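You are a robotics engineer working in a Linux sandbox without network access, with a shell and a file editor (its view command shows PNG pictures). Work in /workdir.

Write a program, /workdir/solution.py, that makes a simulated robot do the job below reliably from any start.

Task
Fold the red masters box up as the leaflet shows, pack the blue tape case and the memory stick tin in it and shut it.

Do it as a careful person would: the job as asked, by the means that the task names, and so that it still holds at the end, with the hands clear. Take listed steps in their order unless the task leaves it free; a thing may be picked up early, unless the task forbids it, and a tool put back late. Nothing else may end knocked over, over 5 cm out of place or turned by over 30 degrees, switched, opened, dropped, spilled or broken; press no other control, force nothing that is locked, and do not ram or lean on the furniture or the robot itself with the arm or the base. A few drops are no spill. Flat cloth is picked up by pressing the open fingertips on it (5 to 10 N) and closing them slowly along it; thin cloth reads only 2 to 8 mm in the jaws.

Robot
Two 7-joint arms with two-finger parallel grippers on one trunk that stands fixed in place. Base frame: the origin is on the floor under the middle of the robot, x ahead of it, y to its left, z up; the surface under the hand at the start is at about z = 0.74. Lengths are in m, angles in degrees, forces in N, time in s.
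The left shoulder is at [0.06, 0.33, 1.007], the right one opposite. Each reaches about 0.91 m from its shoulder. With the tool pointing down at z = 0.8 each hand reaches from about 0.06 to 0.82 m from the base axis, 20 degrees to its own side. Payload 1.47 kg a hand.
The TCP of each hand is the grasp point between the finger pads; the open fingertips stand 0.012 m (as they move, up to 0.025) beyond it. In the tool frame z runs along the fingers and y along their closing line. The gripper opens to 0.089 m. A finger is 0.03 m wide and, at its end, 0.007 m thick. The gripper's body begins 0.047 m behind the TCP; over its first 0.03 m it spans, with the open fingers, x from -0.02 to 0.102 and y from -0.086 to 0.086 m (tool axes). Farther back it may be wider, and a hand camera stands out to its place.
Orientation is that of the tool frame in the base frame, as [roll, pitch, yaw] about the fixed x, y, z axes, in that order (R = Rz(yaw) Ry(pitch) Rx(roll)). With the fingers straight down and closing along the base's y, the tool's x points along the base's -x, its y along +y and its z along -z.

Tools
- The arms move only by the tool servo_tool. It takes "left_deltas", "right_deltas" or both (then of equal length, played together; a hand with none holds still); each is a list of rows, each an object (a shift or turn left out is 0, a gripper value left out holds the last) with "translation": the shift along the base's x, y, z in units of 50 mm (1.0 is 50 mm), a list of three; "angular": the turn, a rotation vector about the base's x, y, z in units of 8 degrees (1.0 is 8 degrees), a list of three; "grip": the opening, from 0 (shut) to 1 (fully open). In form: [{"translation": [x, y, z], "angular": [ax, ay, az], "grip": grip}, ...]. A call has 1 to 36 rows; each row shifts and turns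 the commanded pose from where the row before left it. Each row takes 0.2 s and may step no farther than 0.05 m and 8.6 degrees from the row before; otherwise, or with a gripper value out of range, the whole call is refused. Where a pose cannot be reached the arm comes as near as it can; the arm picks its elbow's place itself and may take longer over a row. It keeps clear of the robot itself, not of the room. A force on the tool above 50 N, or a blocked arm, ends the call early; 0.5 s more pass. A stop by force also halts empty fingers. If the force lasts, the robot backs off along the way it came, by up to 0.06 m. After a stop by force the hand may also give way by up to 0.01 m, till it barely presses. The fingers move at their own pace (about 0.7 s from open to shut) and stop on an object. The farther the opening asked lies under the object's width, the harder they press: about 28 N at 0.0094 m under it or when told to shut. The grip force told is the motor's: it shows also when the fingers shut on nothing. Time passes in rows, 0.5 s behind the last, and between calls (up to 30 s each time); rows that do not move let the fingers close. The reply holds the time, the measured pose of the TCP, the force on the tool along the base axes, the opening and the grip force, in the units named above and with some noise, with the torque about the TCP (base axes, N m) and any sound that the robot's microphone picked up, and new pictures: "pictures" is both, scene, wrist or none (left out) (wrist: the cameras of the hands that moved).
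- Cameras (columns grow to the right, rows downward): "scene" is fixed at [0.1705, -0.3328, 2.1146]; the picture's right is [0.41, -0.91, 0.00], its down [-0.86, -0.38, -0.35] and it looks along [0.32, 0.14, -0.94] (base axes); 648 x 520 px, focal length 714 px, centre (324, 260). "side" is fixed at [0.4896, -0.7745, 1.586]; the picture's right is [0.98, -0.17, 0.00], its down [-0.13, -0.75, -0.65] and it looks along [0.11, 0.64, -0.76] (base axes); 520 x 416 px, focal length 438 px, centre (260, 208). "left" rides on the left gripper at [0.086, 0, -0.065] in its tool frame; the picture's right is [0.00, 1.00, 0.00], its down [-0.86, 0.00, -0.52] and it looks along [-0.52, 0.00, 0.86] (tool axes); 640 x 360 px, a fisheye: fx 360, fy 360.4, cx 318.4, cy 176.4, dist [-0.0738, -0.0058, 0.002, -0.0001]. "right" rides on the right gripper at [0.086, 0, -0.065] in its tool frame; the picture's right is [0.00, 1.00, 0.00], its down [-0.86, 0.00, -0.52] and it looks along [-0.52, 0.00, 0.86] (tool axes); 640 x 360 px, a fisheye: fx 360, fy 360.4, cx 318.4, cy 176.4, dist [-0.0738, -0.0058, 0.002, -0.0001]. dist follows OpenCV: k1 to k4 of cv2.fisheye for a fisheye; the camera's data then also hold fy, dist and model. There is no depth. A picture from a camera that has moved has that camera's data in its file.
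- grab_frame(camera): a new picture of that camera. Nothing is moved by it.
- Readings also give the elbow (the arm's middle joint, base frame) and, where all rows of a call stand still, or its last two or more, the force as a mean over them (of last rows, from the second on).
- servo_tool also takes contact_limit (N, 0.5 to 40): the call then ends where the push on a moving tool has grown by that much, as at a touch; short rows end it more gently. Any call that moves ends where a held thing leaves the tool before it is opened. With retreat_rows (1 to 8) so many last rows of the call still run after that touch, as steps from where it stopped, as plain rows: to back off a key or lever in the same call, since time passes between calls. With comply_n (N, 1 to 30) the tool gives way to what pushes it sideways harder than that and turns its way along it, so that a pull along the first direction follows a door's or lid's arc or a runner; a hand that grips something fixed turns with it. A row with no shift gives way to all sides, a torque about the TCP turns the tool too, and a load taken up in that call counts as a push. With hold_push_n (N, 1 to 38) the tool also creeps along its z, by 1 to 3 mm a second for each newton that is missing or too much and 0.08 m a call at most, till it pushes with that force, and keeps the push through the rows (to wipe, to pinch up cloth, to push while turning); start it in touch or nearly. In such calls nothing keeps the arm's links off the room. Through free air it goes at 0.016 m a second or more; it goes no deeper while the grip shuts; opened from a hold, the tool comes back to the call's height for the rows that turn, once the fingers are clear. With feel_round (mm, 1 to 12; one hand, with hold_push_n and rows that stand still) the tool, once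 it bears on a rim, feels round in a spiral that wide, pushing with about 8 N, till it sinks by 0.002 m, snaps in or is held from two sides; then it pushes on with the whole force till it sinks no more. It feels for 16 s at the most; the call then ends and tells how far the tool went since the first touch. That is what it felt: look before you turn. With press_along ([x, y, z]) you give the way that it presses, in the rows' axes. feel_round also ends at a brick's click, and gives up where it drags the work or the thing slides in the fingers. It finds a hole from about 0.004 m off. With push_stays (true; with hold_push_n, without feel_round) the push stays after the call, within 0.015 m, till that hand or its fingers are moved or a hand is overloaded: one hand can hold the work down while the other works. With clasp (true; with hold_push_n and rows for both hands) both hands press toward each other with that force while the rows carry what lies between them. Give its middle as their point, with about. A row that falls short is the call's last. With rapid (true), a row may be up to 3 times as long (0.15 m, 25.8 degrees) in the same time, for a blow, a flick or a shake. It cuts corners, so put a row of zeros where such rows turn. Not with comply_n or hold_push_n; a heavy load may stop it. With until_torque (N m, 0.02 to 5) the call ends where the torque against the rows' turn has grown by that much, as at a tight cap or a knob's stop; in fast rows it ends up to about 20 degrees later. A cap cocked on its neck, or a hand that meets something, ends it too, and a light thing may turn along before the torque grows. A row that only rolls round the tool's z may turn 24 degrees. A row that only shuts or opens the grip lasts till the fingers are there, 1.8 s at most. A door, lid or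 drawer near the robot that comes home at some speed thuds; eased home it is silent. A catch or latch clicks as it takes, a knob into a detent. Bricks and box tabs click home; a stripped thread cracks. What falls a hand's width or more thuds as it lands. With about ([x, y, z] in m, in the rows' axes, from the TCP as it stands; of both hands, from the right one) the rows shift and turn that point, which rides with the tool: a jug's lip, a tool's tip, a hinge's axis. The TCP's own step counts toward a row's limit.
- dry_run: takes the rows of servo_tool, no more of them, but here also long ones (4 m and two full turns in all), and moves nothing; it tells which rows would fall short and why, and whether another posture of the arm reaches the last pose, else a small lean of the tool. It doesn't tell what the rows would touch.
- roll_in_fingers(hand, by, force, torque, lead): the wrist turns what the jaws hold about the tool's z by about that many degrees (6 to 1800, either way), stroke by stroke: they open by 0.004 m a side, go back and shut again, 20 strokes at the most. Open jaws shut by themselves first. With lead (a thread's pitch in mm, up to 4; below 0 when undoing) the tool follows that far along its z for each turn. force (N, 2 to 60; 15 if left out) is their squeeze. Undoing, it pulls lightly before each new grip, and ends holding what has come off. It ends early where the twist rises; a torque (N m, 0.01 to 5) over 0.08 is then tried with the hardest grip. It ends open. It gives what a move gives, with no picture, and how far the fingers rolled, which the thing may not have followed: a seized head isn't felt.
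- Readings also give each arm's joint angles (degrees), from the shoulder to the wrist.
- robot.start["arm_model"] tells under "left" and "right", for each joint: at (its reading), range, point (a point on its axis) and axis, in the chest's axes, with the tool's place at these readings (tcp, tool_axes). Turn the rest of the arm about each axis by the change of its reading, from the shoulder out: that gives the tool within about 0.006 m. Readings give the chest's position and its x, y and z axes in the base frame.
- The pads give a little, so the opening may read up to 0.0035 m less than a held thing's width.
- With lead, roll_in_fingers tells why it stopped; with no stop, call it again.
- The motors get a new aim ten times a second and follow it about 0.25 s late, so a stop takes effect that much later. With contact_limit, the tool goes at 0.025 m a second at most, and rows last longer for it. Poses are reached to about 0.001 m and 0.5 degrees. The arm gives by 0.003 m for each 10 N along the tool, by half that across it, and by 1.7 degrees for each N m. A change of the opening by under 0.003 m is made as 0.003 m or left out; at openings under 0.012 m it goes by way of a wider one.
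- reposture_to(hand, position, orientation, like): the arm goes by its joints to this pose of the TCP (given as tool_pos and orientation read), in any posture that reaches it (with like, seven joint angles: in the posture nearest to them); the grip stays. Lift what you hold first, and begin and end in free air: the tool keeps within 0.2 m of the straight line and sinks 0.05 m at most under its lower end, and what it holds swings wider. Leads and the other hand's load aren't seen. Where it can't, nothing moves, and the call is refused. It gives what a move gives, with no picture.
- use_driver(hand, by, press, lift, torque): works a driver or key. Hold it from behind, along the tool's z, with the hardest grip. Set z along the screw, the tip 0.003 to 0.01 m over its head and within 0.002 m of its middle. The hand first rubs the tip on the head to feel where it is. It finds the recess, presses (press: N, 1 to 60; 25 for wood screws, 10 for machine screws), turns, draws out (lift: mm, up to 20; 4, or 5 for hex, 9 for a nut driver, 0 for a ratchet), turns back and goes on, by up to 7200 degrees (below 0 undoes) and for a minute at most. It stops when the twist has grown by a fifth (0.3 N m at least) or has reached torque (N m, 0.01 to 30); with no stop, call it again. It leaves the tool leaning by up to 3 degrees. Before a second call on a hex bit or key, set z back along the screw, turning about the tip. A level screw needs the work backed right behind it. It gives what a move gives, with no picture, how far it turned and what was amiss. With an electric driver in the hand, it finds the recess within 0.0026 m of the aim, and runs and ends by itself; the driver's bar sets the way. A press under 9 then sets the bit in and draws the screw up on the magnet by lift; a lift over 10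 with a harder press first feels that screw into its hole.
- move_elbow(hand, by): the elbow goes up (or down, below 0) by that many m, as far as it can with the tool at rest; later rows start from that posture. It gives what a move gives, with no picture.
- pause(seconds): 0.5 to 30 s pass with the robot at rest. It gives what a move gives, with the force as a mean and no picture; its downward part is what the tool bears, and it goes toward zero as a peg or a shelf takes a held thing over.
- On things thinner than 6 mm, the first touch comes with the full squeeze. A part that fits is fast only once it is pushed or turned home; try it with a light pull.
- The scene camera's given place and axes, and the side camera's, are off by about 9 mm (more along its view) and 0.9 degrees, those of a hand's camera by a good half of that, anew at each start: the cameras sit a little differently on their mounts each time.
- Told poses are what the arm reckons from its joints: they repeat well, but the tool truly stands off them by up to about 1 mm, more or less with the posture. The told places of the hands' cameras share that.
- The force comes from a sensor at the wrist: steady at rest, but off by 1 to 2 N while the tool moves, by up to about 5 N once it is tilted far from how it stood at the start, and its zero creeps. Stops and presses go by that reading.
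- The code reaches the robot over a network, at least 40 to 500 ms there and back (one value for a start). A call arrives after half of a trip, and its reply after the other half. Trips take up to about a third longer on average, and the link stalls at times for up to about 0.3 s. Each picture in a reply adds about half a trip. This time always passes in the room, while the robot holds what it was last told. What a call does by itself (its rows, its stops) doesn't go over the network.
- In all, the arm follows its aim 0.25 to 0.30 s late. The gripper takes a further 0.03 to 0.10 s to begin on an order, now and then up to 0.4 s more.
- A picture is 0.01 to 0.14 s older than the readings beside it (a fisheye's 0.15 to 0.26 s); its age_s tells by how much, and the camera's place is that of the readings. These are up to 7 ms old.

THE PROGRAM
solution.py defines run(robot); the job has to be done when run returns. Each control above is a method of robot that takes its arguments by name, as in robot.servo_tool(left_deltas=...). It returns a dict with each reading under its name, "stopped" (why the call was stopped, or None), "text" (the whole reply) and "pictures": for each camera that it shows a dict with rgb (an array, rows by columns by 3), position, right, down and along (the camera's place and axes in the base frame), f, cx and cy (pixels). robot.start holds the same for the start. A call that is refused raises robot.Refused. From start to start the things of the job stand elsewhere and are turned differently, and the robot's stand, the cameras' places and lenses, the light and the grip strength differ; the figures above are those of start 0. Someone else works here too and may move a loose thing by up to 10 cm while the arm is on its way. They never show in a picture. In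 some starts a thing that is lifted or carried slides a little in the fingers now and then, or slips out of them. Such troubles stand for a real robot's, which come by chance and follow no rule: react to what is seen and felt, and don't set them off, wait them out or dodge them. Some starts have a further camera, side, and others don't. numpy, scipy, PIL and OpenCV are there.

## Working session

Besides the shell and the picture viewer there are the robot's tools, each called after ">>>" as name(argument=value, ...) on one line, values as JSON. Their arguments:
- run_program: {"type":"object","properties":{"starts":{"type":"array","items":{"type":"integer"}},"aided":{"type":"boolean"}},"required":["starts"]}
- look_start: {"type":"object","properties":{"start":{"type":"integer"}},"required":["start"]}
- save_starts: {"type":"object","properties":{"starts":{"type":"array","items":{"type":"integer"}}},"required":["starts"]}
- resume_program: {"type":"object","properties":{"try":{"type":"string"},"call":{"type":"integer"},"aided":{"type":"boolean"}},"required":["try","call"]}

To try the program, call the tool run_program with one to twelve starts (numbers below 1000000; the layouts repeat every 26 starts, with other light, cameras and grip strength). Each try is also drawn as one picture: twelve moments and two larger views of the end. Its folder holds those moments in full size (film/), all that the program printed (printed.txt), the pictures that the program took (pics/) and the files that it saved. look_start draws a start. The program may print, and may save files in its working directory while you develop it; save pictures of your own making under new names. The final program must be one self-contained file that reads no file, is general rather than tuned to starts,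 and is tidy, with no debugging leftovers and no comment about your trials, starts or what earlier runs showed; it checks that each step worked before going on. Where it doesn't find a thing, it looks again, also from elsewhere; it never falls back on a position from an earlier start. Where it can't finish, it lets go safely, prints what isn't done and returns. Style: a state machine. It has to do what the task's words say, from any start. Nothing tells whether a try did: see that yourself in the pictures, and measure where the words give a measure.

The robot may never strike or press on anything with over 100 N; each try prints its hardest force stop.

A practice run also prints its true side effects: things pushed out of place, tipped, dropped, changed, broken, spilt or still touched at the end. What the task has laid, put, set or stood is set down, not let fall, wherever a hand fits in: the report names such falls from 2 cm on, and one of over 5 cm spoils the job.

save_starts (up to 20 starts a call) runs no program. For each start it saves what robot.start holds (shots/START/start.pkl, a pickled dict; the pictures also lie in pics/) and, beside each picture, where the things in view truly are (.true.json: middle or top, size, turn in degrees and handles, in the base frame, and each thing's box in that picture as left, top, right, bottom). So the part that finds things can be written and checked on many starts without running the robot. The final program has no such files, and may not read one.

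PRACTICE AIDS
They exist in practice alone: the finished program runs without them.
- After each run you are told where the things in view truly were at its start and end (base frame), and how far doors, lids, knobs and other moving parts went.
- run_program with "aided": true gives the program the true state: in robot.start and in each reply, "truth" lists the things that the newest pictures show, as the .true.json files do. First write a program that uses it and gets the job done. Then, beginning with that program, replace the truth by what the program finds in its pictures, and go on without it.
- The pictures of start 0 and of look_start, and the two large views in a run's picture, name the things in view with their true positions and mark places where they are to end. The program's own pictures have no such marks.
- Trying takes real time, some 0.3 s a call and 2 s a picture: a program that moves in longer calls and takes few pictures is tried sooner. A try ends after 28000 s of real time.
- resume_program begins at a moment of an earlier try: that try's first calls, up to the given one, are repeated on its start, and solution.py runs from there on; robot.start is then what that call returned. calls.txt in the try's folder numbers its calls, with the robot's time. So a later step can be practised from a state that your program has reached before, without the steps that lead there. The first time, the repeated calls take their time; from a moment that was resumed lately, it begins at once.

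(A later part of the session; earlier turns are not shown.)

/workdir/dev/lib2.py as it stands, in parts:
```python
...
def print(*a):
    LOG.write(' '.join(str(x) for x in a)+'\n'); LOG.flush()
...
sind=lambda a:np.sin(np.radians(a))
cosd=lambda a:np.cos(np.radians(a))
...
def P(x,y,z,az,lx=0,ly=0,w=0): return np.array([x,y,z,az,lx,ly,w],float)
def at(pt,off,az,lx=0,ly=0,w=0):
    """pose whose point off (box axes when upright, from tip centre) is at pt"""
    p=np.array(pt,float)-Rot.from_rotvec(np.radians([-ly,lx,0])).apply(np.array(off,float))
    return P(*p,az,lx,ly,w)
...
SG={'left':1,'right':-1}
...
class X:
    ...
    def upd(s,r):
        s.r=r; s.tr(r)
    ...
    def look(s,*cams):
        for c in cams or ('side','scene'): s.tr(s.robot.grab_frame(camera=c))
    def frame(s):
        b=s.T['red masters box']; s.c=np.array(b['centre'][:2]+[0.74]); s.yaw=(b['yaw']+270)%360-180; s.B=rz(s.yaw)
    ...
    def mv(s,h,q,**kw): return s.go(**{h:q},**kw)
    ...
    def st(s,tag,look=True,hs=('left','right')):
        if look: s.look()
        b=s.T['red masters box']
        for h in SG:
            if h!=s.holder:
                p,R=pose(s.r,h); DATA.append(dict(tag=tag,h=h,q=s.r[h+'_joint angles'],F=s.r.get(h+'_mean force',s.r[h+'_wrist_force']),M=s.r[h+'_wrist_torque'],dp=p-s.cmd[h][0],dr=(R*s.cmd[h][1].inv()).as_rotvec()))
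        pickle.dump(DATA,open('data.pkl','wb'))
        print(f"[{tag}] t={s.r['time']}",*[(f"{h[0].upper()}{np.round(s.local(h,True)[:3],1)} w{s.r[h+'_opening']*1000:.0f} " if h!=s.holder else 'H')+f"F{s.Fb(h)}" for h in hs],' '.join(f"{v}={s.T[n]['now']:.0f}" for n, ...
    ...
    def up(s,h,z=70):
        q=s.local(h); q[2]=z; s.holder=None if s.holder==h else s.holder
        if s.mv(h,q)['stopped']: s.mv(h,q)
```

View /workdir/v/m.png

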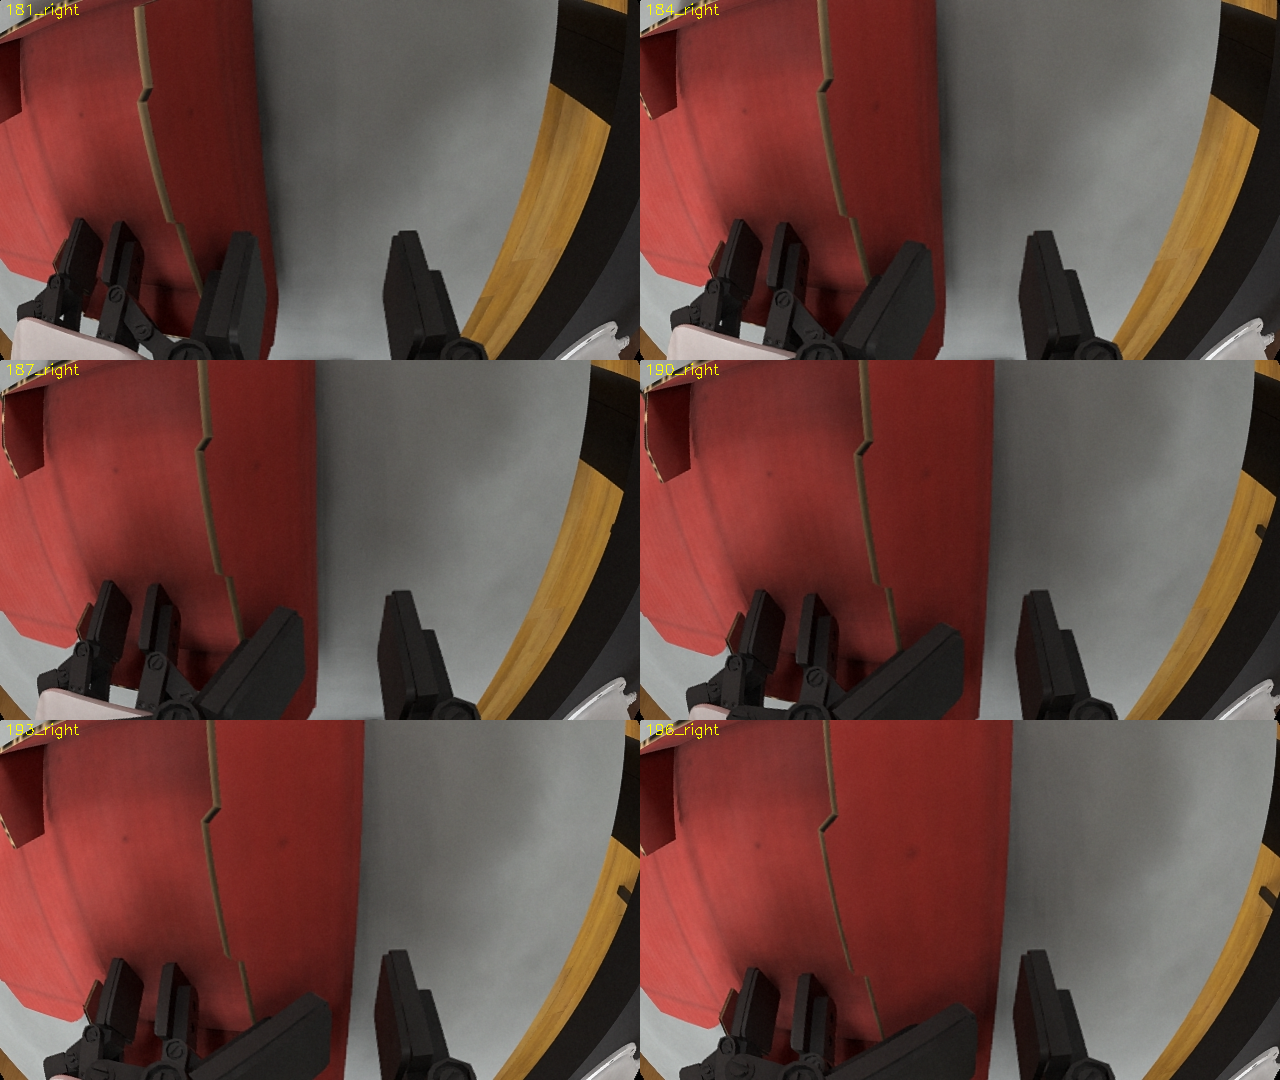

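```bash
cd /workdir
cat > dev/e12.py <<'E'
def roll(x,h,y=5):
    g=SG[h]; az=90*g
    T=lambda px,z,w=0,lx=0:at([px,g*y,z],[w/2+7,0,0],az,lx,0,w)   # outer tip corner of rear finger
    U=lambda px,z,w,lx=0:at([px,g*y,z],[w/2,0,0],az,lx,0,w)   # pad tip corner of rear finger
    x.mv(h,[T(-150,45)])
    x.mv(h,[T(-71.5-66*cosd(a)-1.5*sind(a),1.5+66*sind(a)) for a in range(40,91,10)],step=10); x.st('wall up')
    for px,z,lx in ((-58,67,0),(-48,62,0),(-42,54,4),(-39,46,8),(-38,40,8)):
        x.mv(h,T(px,z,0,lx),step=5,still=1); x.st(f'roll {px} {z}')
    x.mv(h,[U(-44,40,w,8) for w in (8,16,24,32)],still=2,pictures='wrist'); x.st('opened')
    r=23
    for f in (105,120,135,150,165,180):
        px=-64.7+r*sind(f)-1.5*cosd(f)
        x.mv(h,U(px,39.6+r*cosd(f)+1.5*sind(f)-2,px+73,np.interp(f,[90,135],[8,0])),step=4,still=2,pictures='wrist'); x.st(f'roll {f}'); print(x.r[h+'_grasp_force'])
    x.mv(h,P(-68,g*y,14,az,w=0),still=3); x.st('pinch');print(x.r[h+'_opening'],x.r[h+'_grasp_force'])
    x.mv(h,P(-68,g*y,14,az,w=40),still=2); x.st('open'); x.up(h,70); x.st('up')
def run(robot):
    x=X(robot); x.holder='left'
    x.look(); x.frame(); roll(x,'right')
E
cat dev/lib2.py dev/e12.py > solution.py
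```

```text
(no output)
```

>>> resume_program(try="035_start25", call=149, aided=true)

```text
start 25: the program ran to its end; ended at 260 s after 51 calls; force stops 0; side effects: mb box is still touched; picture: runs/037_start25/film.png
truly, at the start (base frame, m): red masters box middle [0.56, -0.007, 0.741], turned -96.0 degrees; blue tape case middle [0.416, 0.279, 0.748], turned -84.0 degrees; red masters box inside top [0.562, -0.007, 0.743], turned -96.0 degrees; memory stick tin middle [0.495, -0.238, 0.748], turned -86.0 degrees; red masters box right front ear middle [0.458, -0.108, 0.741], turned to 0.0 degrees (shut 90.0, open 0.0); red masters box right side middle [0.549, -0.117, 0.741], turned to 0.0 degrees (shut 90.0, open 0.0); red masters box right back ear middle [0.639, -0.126, 0.741], turned to 0.0 degrees (shut 90.0, open 0.0); red masters box left front ear middle [0.479, 0.112, 0.741], turned to 0.0 degrees (shut 90.0, open 0.0); red masters box front wall middle [0.469, 0.002, 0.741], turned to -0.0 degrees (shut 90.0, open 0.0); red masters box wall top middle [0.447, 0.004, 0.741], turned to 0.0 degrees (shut 90.0, open 0.0); red masters box inner wall middle [0.425, 0.006, 0.741], turned to 0.0 degrees (shut 90.0, open 0.0); red masters box left side middle [0.571, 0.103, 0.741], turned to 0.0 degrees (shut 90.0, open 0.0); red masters box back wall middle [0.65, -0.016, 0.741], turned to 0.0 degrees (shut 90.0, open 0.0); red masters box right lid wing middle [0.728, -0.125, 0.741], turned to 0.0 degrees (shut 90.0, open 0.0); red masters box left back ear middle [0.66, 0.094, 0.741], turned to 0.0 degrees (shut 90.0, open 0.0); box leaflet middle [0.776, -0.38, 0.873], turned -74.0 degrees
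truly, at the end (base frame, m): red masters box middle [0.517, 0.051, 0.741], turned -90.0 degrees; blue tape case middle [0.416, 0.279, 0.748], turned -84.0 degrees; red masters box inside top [0.518, 0.051, 0.743], turned -90.0 degrees; memory stick tin middle [0.495, -0.238, 0.748], turned -86.0 degrees; red masters box inner wall middle [0.438, 0.05, 0.792], turned to 23.9 degrees (shut 90.0, open 0.0); red masters box left back ear middle [0.587, 0.122, 0.76], turned to 81.8 degrees (shut 90.0, open 0.0); red masters box left side middle [0.516, 0.143, 0.761], turned to 89.6 degrees (shut 90.0, open 0.0); red masters box wall top middle [0.424, 0.05, 0.775], turned to 56.8 degrees (shut 90.0, open 0.0); red masters box front wall middle [0.434, 0.05, 0.757], turned to 53.3 degrees (shut 90.0, open 0.0); red masters box back wall middle [0.607, 0.052, 0.741], turned to 0.1 degrees (shut 90.0, open 0.0); red masters box right front ear middle [0.447, -0.018, 0.761], turned to 85.9 degrees (shut 90.0, open 0.0); red masters box left front ear middle [0.447, 0.119, 0.761], turned to 86.6 degrees (shut 90.0, open 0.0); red masters box right back ear middle [0.588, -0.019, 0.761], turned to 82.4 degrees (shut 90.0, open 0.0); red masters box right side middle [0.517, -0.041, 0.761], turned to 88.7 degrees (shut 90.0, open 0.0); red masters box lid middle [0.693, 0.052, 0.742], turned to -0.1 degrees (shut 90.0, open 0.0); red masters box left lid wing middle [0.695, 0.154, 0.742], turned to 0.0 degrees (shut 90.0, open 0.0)
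truly, parts that move: red masters box right front ear turns from 90 (shut) to 0 (open) degrees: 0 at the start, 0 to 110.7 on the way, 85.9 at the end; red masters box right side turns from 90 (shut) to 0 (open) degrees: 0 at the start, 0 to 90.3 on the way, 88.7 at the end; red masters box right back ear turns from 90 (shut) to 0 (open) degrees: 0 at the start, 0 to 82.4 on the way, 82.4 at the end; red masters box left front ear turns from 90 (shut) to 0 (open) degrees: 0 at the start, 0 to 109.6 on the way, 86.6 at the end; red masters box front wall turns from 90 (shut) to 0 (open) degrees: -0 at the start, -0 to 92.3 on the way, 53.3 at the end; red masters box wall top turns from 90 (shut) to 0 (open) degrees: 0 at the start, 0 to 97.3 on the way, 56.8 at the end; red masters box inner wall turns from 90 (shut) to 0 (open) degrees: 0 at the start, 0 to 45.6 on the way, 23.9 at the end; red masters box left side turns from 90 (shut) to 0 (open) degrees: 0 at the start, 0 to 90.3 on the way, 89.6 at the end
```

```bash
cd /workdir && ./L 200; ./M right 3 .7
```

```text
/workdir/runs/037_start25
[wall up] t=217.7 HF[-2.3 -1.4 35.3] R[-79.9  -4.4  66.3] w0 F[-1.6  0.6 -0.6] LS=84 RS=84 LF=90 RF=90 LB=82 RB=82 FW=91 WT=6 IW=4 [0. 0. 1.] -90.0 0
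[roll -58 67] t=220.1 HF[-2.2 -1.2 35.4] R[-66.4  -3.9  66.4] w0 F[-4.1  0.6 -0.1] LF=108 RF=109 FW=92 WT=15 IW=12 [0. 0. 1.] -90.0 0
[roll -48 62] t=222.2 HF[-2.  -1.2 35.3] R[-56.3  -3.5  62.9] w0 F[-3.7  0.   1.2] LF=109 RF=110 WT=29 [0. 0. 1.] -90.0 0
[roll -42 54] t=224.3 HF[ 0.3 -1.6 34.8] R[-50.7  -3.4  57.5] w0 F[-6.9 -1.5  5.9] WT=43 [0. 0. 1.] -89.0 0
[roll -39 46] t=226.3 HF[-2.  -1.2 35.4] R[-45.3  -3.5  49.9] w0 F[-2.8 -0.4  3.9] WT=63 [0. 0. 1.] -89.0 0
[roll -38 40] t=228.2 HF[-1.8 -1.2 35. ] R[-44.2  -3.3  45.5] w0 F[-3.5 -1.   6.7] WT=70 [0. 0. 1.] -89.0 0
[opened] t=230.7 HF[-2.  -1.1 35.1] R[-56.1  -3.5  46.6] w32 F[1.7 0.6 4.6] LF=98 RF=99 FW=89 WT=72 IW=9 [0. 0. 1.] -89.0 0
[roll 105] t=233.7 HF[-2.  -1.1 35.1] R[-53.   -3.3  41.2] w31 F[1.9 0.2 6.9] LS=85 RS=85 LF=98 RF=98 WT=77 IW=11 [0. 0. 1.] -89.0 0
0.8
[roll 120] t=235.9 HF[-1.7 -1.  34.8] R[-53.1  -3.4  40.6] w29 F[-1.1 -5.1 17.5] LS=86 RS=86 LF=101 RF=101 FW=91 WT=79 IW=9 [0. 0. 1.] -90.0 0
2.5
[roll 135] t=238.7 HF[-1.2 -1.1 34.2] R[-55.2  -3.2  40.5] w24 F[-5.4 -7.4 27.7] LS=88 RS=88 WT=83 [0. 0. 1.] -90.0 0
4.9
[roll 150] t=241.4 HF[-1.  -1.1 34.1] R[-56.3  -3.   39.5] w23 F[-7.6 -9.7 34. ] LS=89 RS=89 RF=102 WT=87 IW=6 [1. 0. 1.] -90.0 0
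7.7
   STOP stopped in row 3 (right hand): the held thing left the tool; the commanded pose is now the measured one
[roll 165] t=243.8 HF[-0.9 -1.1 33.9] R[-56.6  -2.8  41.9] w14 F[ -7.  -10.7  37.7] LF=91 RF=91 WT=83 IW=5 [1. 0. 1.] -90.0 0
0.2
[roll 180] t=247.2 HF[-0.7 -1.1 33.8] R[-62.5  -2.7  38.5] w12 F[ -8.3 -11.2  41.5] LS=90 RS=90 WT=97 IW=4 [1. 0. 1.] -90.0 0
8.1
[pinch] t=249.4 HF[-0.8 -1.  33.8] R[-61.7  -1.6  39.7] w0 F[-7.3 -9.8 42.5] IW=2 [1. 0. 1.] -90.0 0
0.0 22.1
[open] t=257.6 HF[-1.8 -0.9 35. ] R[-64.6  -0.5  19.9] w42 F[3.3 3.9 8.5] LF=89 RF=89 FW=88 IW=46 [1. 0. 1.] -90.0 0
[up] t=259.3 HF[-2.  -0.8 34.5] R[-69.1  -5.4  67.3] w39 F[0.7 0.3 0. ] RS=89 LF=87 RF=86 FW=53 WT=57 IW=24 [1. 0. 1.] -90.0 0
```

View /workdir/v/m.png

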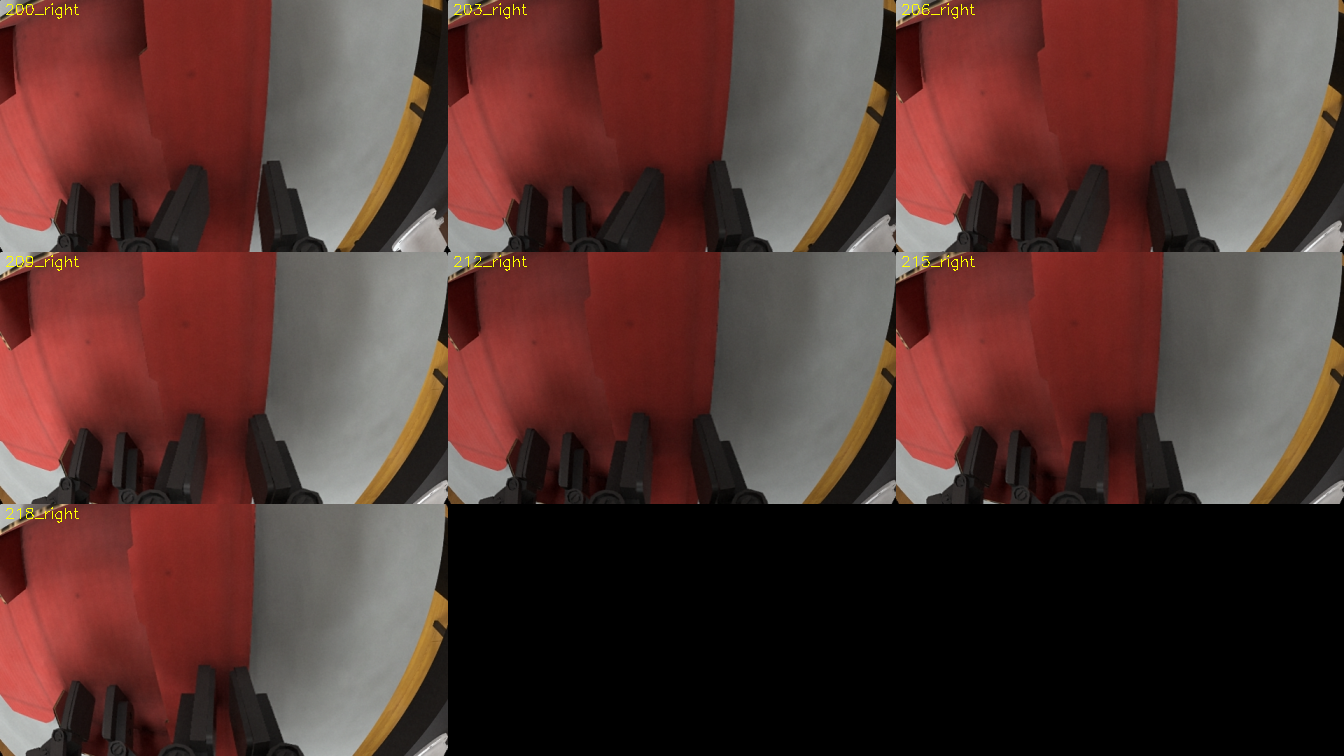

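```bash
cd /workdir && cat > dev/e12.py <<'E'
def roll(x,h,y=5):
    g=SG[h]; w=44
    C=lambda px,z,lx=0:at([px,g*y,z],[15,0,0],0,lx,0,w)
    R=lambda px,z,lx=0:at([px,g*y,z],[-15,0,0],0,lx,0,w)
    x.mv(h,[C(-150,45)])
    x.mv(h,[C(-71.5-66*cosd(a)-1.5*sind(a),1.5+66*sind(a)) for a in range(40,91,10)],step=10); x.st('wall up')
    for px,z,lx in ((-58,67,0),(-48,62,0),(-42,54,0),(-38,46,0),(-36,38,0),(-36,32,0),(-36,26,0)):
        x.mv(h,C(px,z,lx),step=5,still=1); x.st(f'roll {px} {z}')
    x.mv(h,[C(-36,39),R(-44,38)],step=6,still=1); x.st('slid')
    for f in (105,120,135,150,165,180,190,200):
        r=np.interp(f,[90,180],[21,29])
        px=-64.7+r*sind(f)-1.5*cosd(f)
        x.mv(h,R(px,max(10,39.6+r*cosd(f)+1.5*sind(f)-3)),step=4,still=2); x.st(f'roll {f}')
    x.upd(x.robot.pause(seconds=3)); x.st('held')
    x.mv(h,[R(-55,12),R(-40,20),R(-25,35),R(-20,70)],step=8); x.st('up')
def run(robot):
    x=X(robot); x.holder='left'
    x.look(); x.frame(); roll(x,'right')
E
cat dev/lib2.py dev/e12.py > solution.py
```

```text
(no output)
```

>>> resume_program(try="035_start25", call=149, aided=true)

```text
start 25: the program ran to its end; ended at 263 s after 60 calls; force stops 0; side effects: mb box is still touched; picture: runs/038_start25/film.png
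truly, at the start (base frame, m): red masters box middle [0.56, -0.007, 0.741], turned -96.0 degrees; blue tape case middle [0.416, 0.279, 0.748], turned -84.0 degrees; red masters box inside top [0.562, -0.007, 0.743], turned -96.0 degrees; memory stick tin middle [0.495, -0.238, 0.748], turned -86.0 degrees; red masters box right front ear middle [0.458, -0.108, 0.741], turned to 0.0 degrees (shut 90.0, open 0.0); red masters box right side middle [0.549, -0.117, 0.741], turned to 0.0 degrees (shut 90.0, open 0.0); red masters box right back ear middle [0.639, -0.126, 0.741], turned to 0.0 degrees (shut 90.0, open 0.0); red masters box left front ear middle [0.479, 0.112, 0.741], turned to 0.0 degrees (shut 90.0, open 0.0); red masters box front wall middle [0.469, 0.002, 0.741], turned to -0.0 degrees (shut 90.0, open 0.0); red masters box wall top middle [0.447, 0.004, 0.741], turned to 0.0 degrees (shut 90.0, open 0.0); red masters box inner wall middle [0.425, 0.006, 0.741], turned to 0.0 degrees (shut 90.0, open 0.0); red masters box left side middle [0.571, 0.103, 0.741], turned to 0.0 degrees (shut 90.0, open 0.0); red masters box back wall middle [0.65, -0.016, 0.741], turned to 0.0 degrees (shut 90.0, open 0.0); red masters box right lid wing middle [0.728, -0.125, 0.741], turned to 0.0 degrees (shut 90.0, open 0.0); red masters box left back ear middle [0.66, 0.094, 0.741], turned to 0.0 degrees (shut 90.0, open 0.0); box leaflet middle [0.776, -0.38, 0.873], turned -74.0 degrees
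truly, at the end (base frame, m): red masters box middle [0.517, 0.052, 0.741], turned -89.0 degrees; blue tape case middle [0.416, 0.279, 0.748], turned -84.0 degrees; red masters box inside top [0.519, 0.052, 0.743], turned -89.0 degrees; memory stick tin middle [0.495, -0.238, 0.748], turned -86.0 degrees; red masters box left back ear middle [0.588, 0.125, 0.763], turned to 81.8 degrees (shut 90.0, open 0.0); red masters box left side middle [0.516, 0.145, 0.76], turned to 82.8 degrees (shut 90.0, open 0.0); red masters box inner wall middle [0.43, 0.051, 0.798], turned to 13.4 degrees (shut 90.0, open 0.0); red masters box back wall middle [0.608, 0.053, 0.741], turned to 0.1 degrees (shut 90.0, open 0.0); red masters box wall top middle [0.425, 0.051, 0.777], turned to 36.0 degrees (shut 90.0, open 0.0); red masters box front wall middle [0.435, 0.051, 0.758], turned to 57.0 degrees (shut 90.0, open 0.0); red masters box right front ear middle [0.447, -0.02, 0.763], turned to 83.8 degrees (shut 90.0, open 0.0); red masters box left front ear middle [0.445, 0.121, 0.763], turned to 83.6 degrees (shut 90.0, open 0.0); red masters box right side middle [0.518, -0.042, 0.761], turned to 82.9 degrees (shut 90.0, open 0.0); red masters box right back ear middle [0.589, -0.02, 0.763], turned to 82.4 degrees (shut 90.0, open 0.0); red masters box lid middle [0.693, 0.054, 0.742], turned to -0.1 degrees (shut 90.0, open 0.0); red masters box left lid wing middle [0.695, 0.155, 0.742], turned to 0.0 degrees (shut 90.0, open 0.0)
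truly, parts that move: red masters box right front ear turns from 90 (shut) to 0 (open) degrees: 0 at the start, 0 to 142.3 on the way, 83.8 at the end; red masters box right side turns from 90 (shut) to 0 (open) degrees: 0 at the start, 0 to 83.7 on the way, 82.9 at the end; red masters box right back ear turns from 90 (shut) to 0 (open) degrees: 0 at the start, 0 to 82.4 on the way, 82.4 at the end; red masters box left front ear turns from 90 (shut) to 0 (open) degrees: 0 at the start, 0 to 142.8 on the way, 83.6 at the end; red masters box front wall turns from 90 (shut) to 0 (open) degrees: -0 at the start, -0 to 98.3 on the way, 57 at the end; red masters box wall top turns from 90 (shut) to 0 (open) degrees: 0 at the start, 0 to 65.2 on the way, 36 at the end; red masters box inner wall turns from 90 (shut) to 0 (open) degrees: 0 at the start, 0 to 28.7 on the way, 13.4 at the end; red masters box left side turns from 90 (shut) to 0 (open) degrees: 0 at the start, 0 to 83.9 on the way, 82.8 at the end
```

```bash
cd /workdir && ./L 200
```

```text
/workdir/runs/038_start25
[wall up] t=216.3 HF[-2.3 -1.2 35.4] R[-88.3  -4.1  67.2] w44 F[-1.3 -0.5  0.5] LS=84 RS=84 LF=89 RF=89 LB=82 RB=82 FW=87 WT=4 IW=3 [0. 0. 1.] -90.0 0
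[roll -58 67] t=218.6 HF[-2.1 -1.3 35.3] R[-76.3  -4.   66. ] w43 F[-4.6 -0.9  0.4] LF=105 RF=106 FW=92 WT=12 IW=9 [0. 0. 1.] -90.0 0
[roll -48 62] t=220.8 HF[-2.3 -1.3 35.3] R[-66.9  -4.   61.5] w44 F[-5.6 -1.8  1.8] LS=81 RS=82 LF=123 RF=130 FW=94 WT=29 IW=11 [0. 0. 1.] -90.0 0
[roll -42 54] t=223.3 HF[ 3.2 -1.6 37. ] R[-62.   -3.1  58.6] w45 F[-11.5  -4.6  12.5] LS=76 RS=79 LF=125 RF=138 FW=97 WT=35 IW=9 [0. 0. 1.] -89.0 0
[roll -38 46] t=225.2 HF[-2.1 -0.4 36.8] R[-54.2  -3.   48.7] w44 F[-3.3 -0.8  4.7] RS=77 LF=127 FW=98 WT=57 IW=12 [1. 0. 1.] -89.0 0
[roll -36 38] t=227.1 HF[-2.1 -0.4 36.5] R[-53.6  -2.6  47. ] w45 F[-9.4 -4.  16.1] RS=76 LF=130 RF=136 WT=58 IW=13 [1. 0. 1.] -89.0 0
[roll -36 32] t=229.7 HF[-1.9 -0.3 35.9] R[-53.   -2.2  45.7] w46 F[-12.8  -6.9  23.5] LS=76 LF=133 RF=135 WT=60 IW=15 [1. 0. 1.] -89.0 0
[roll -36 26] t=231.6 HF[-1.7 -0.3 35.8] R[-52.5  -1.9  44.7] w46 F[-15.1  -9.3  31.8] LF=136 RF=137 [1. 0. 1.] -89.0 0
   STOP stopped in row 6 (right hand): the held thing left the tool; the commanded pose is now the measured one
[slid] t=234.4 HF[-2.6 -0.3 36.5] R[-38.3   0.2  48.6] w43 F[-1.2 -0.6  3.4] LF=133 RF=133 WT=62 IW=12 [1. 0. 1.] -89.0 0
[roll 105] t=237.4 HF[-1.6 -0.4 35.8] R[-32.4   0.8  44.1] w45 F[-14.2  -2.9  24.1] RS=78 LF=135 RF=135 WT=53 IW=29 [1. 0. 1.] -89.0 0
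[roll 120] t=239.5 HF[-1.2 -0.4 35.4] R[-32.4   1.3  43.2] w46 F[-17.1  -5.6  32.4] LS=78 LF=137 RF=137 WT=54 [1. 0. 1.] -89.0 0
[roll 135] t=241.6 HF[-1.1 -0.3 35.3] R[-32.4   1.2  42.8] w46 F[-15.   -5.9  39.3] RS=79 LF=139 RF=138 WT=56 IW=27 [1. 0. 1.] -89.0 0
[roll 150] t=243.8 HF[-1.  -0.3 35.2] R[-32.1   1.   42.5] w48 F[-11.4  -6.8  44.9] LS=79 LF=140 RF=140 WT=58 IW=25 [1. 0. 1.] -89.0 0
[roll 165] t=246.0 HF[-1.1 -0.2 35.4] R[-32.1   0.9  42.2] w48 F[-5.1 -8.  48.3] RS=80 LF=142 RF=141 WT=61 IW=23 [1. 0. 1.] -89.0 0
[roll 180] t=248.1 HF[-1.7 -0.1 35.9] R[-32.5   0.1  42.2] w48 F[ 5.8 -5.7 44.1] LS=81 LF=143 RF=142 FW=96 WT=64 IW=20 [1. 0. 1.] -89.0 0
   STOP stopped in row 4 (right hand): the arm was blocked; the commanded pose is now the measured one
[roll 190] t=250.7 HF[-2.  -0.1 36.2] R[-33.4   0.2  44.2] w41 F[11.6 -3.9 41.6] RS=81 LF=125 RF=124 FW=94 [1. 0. 1.] -89.0 0
   STOP stopped in row 1 (right hand): the held thing left the tool; the commanded pose is now the measured one
[roll 200] t=252.4 HF[-2.4  0.  36.5] R[-30.8   0.9  46.5] w44 F[-0.4  0.1  2.7] LF=118 RF=116 WT=63 IW=21 [1. 0. 1.] -89.0 0
[held] t=256.7 HF[-2.4 -0.  36.7] R[-30.8   0.9  46.5] w44 F[-0.3  0.1  2.5]  [1. 0. 1.] -89.0 0
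   STOP stopped in row 16 (left hand): the held thing left the tool; the commanded pose is now the measured one
[up] t=262.2 HF[ 4.9 -1.4 35.8] R[-18.7  -4.2  60. ] w44 F[-4.4 -1.1 -0.1] LS=83 RS=83 LF=84 RF=84 FW=57 WT=36 IW=13 [1. 1. 1.] -89.0 0
```

```bash
cd /workdir && ls && ls runs | tail -5
```

```text
L
M
dev
pics
runs
shots
solution.py
start0
tools_truth.py
v
034_start25
035_start25
036_start25
037_start25
038_start25
```

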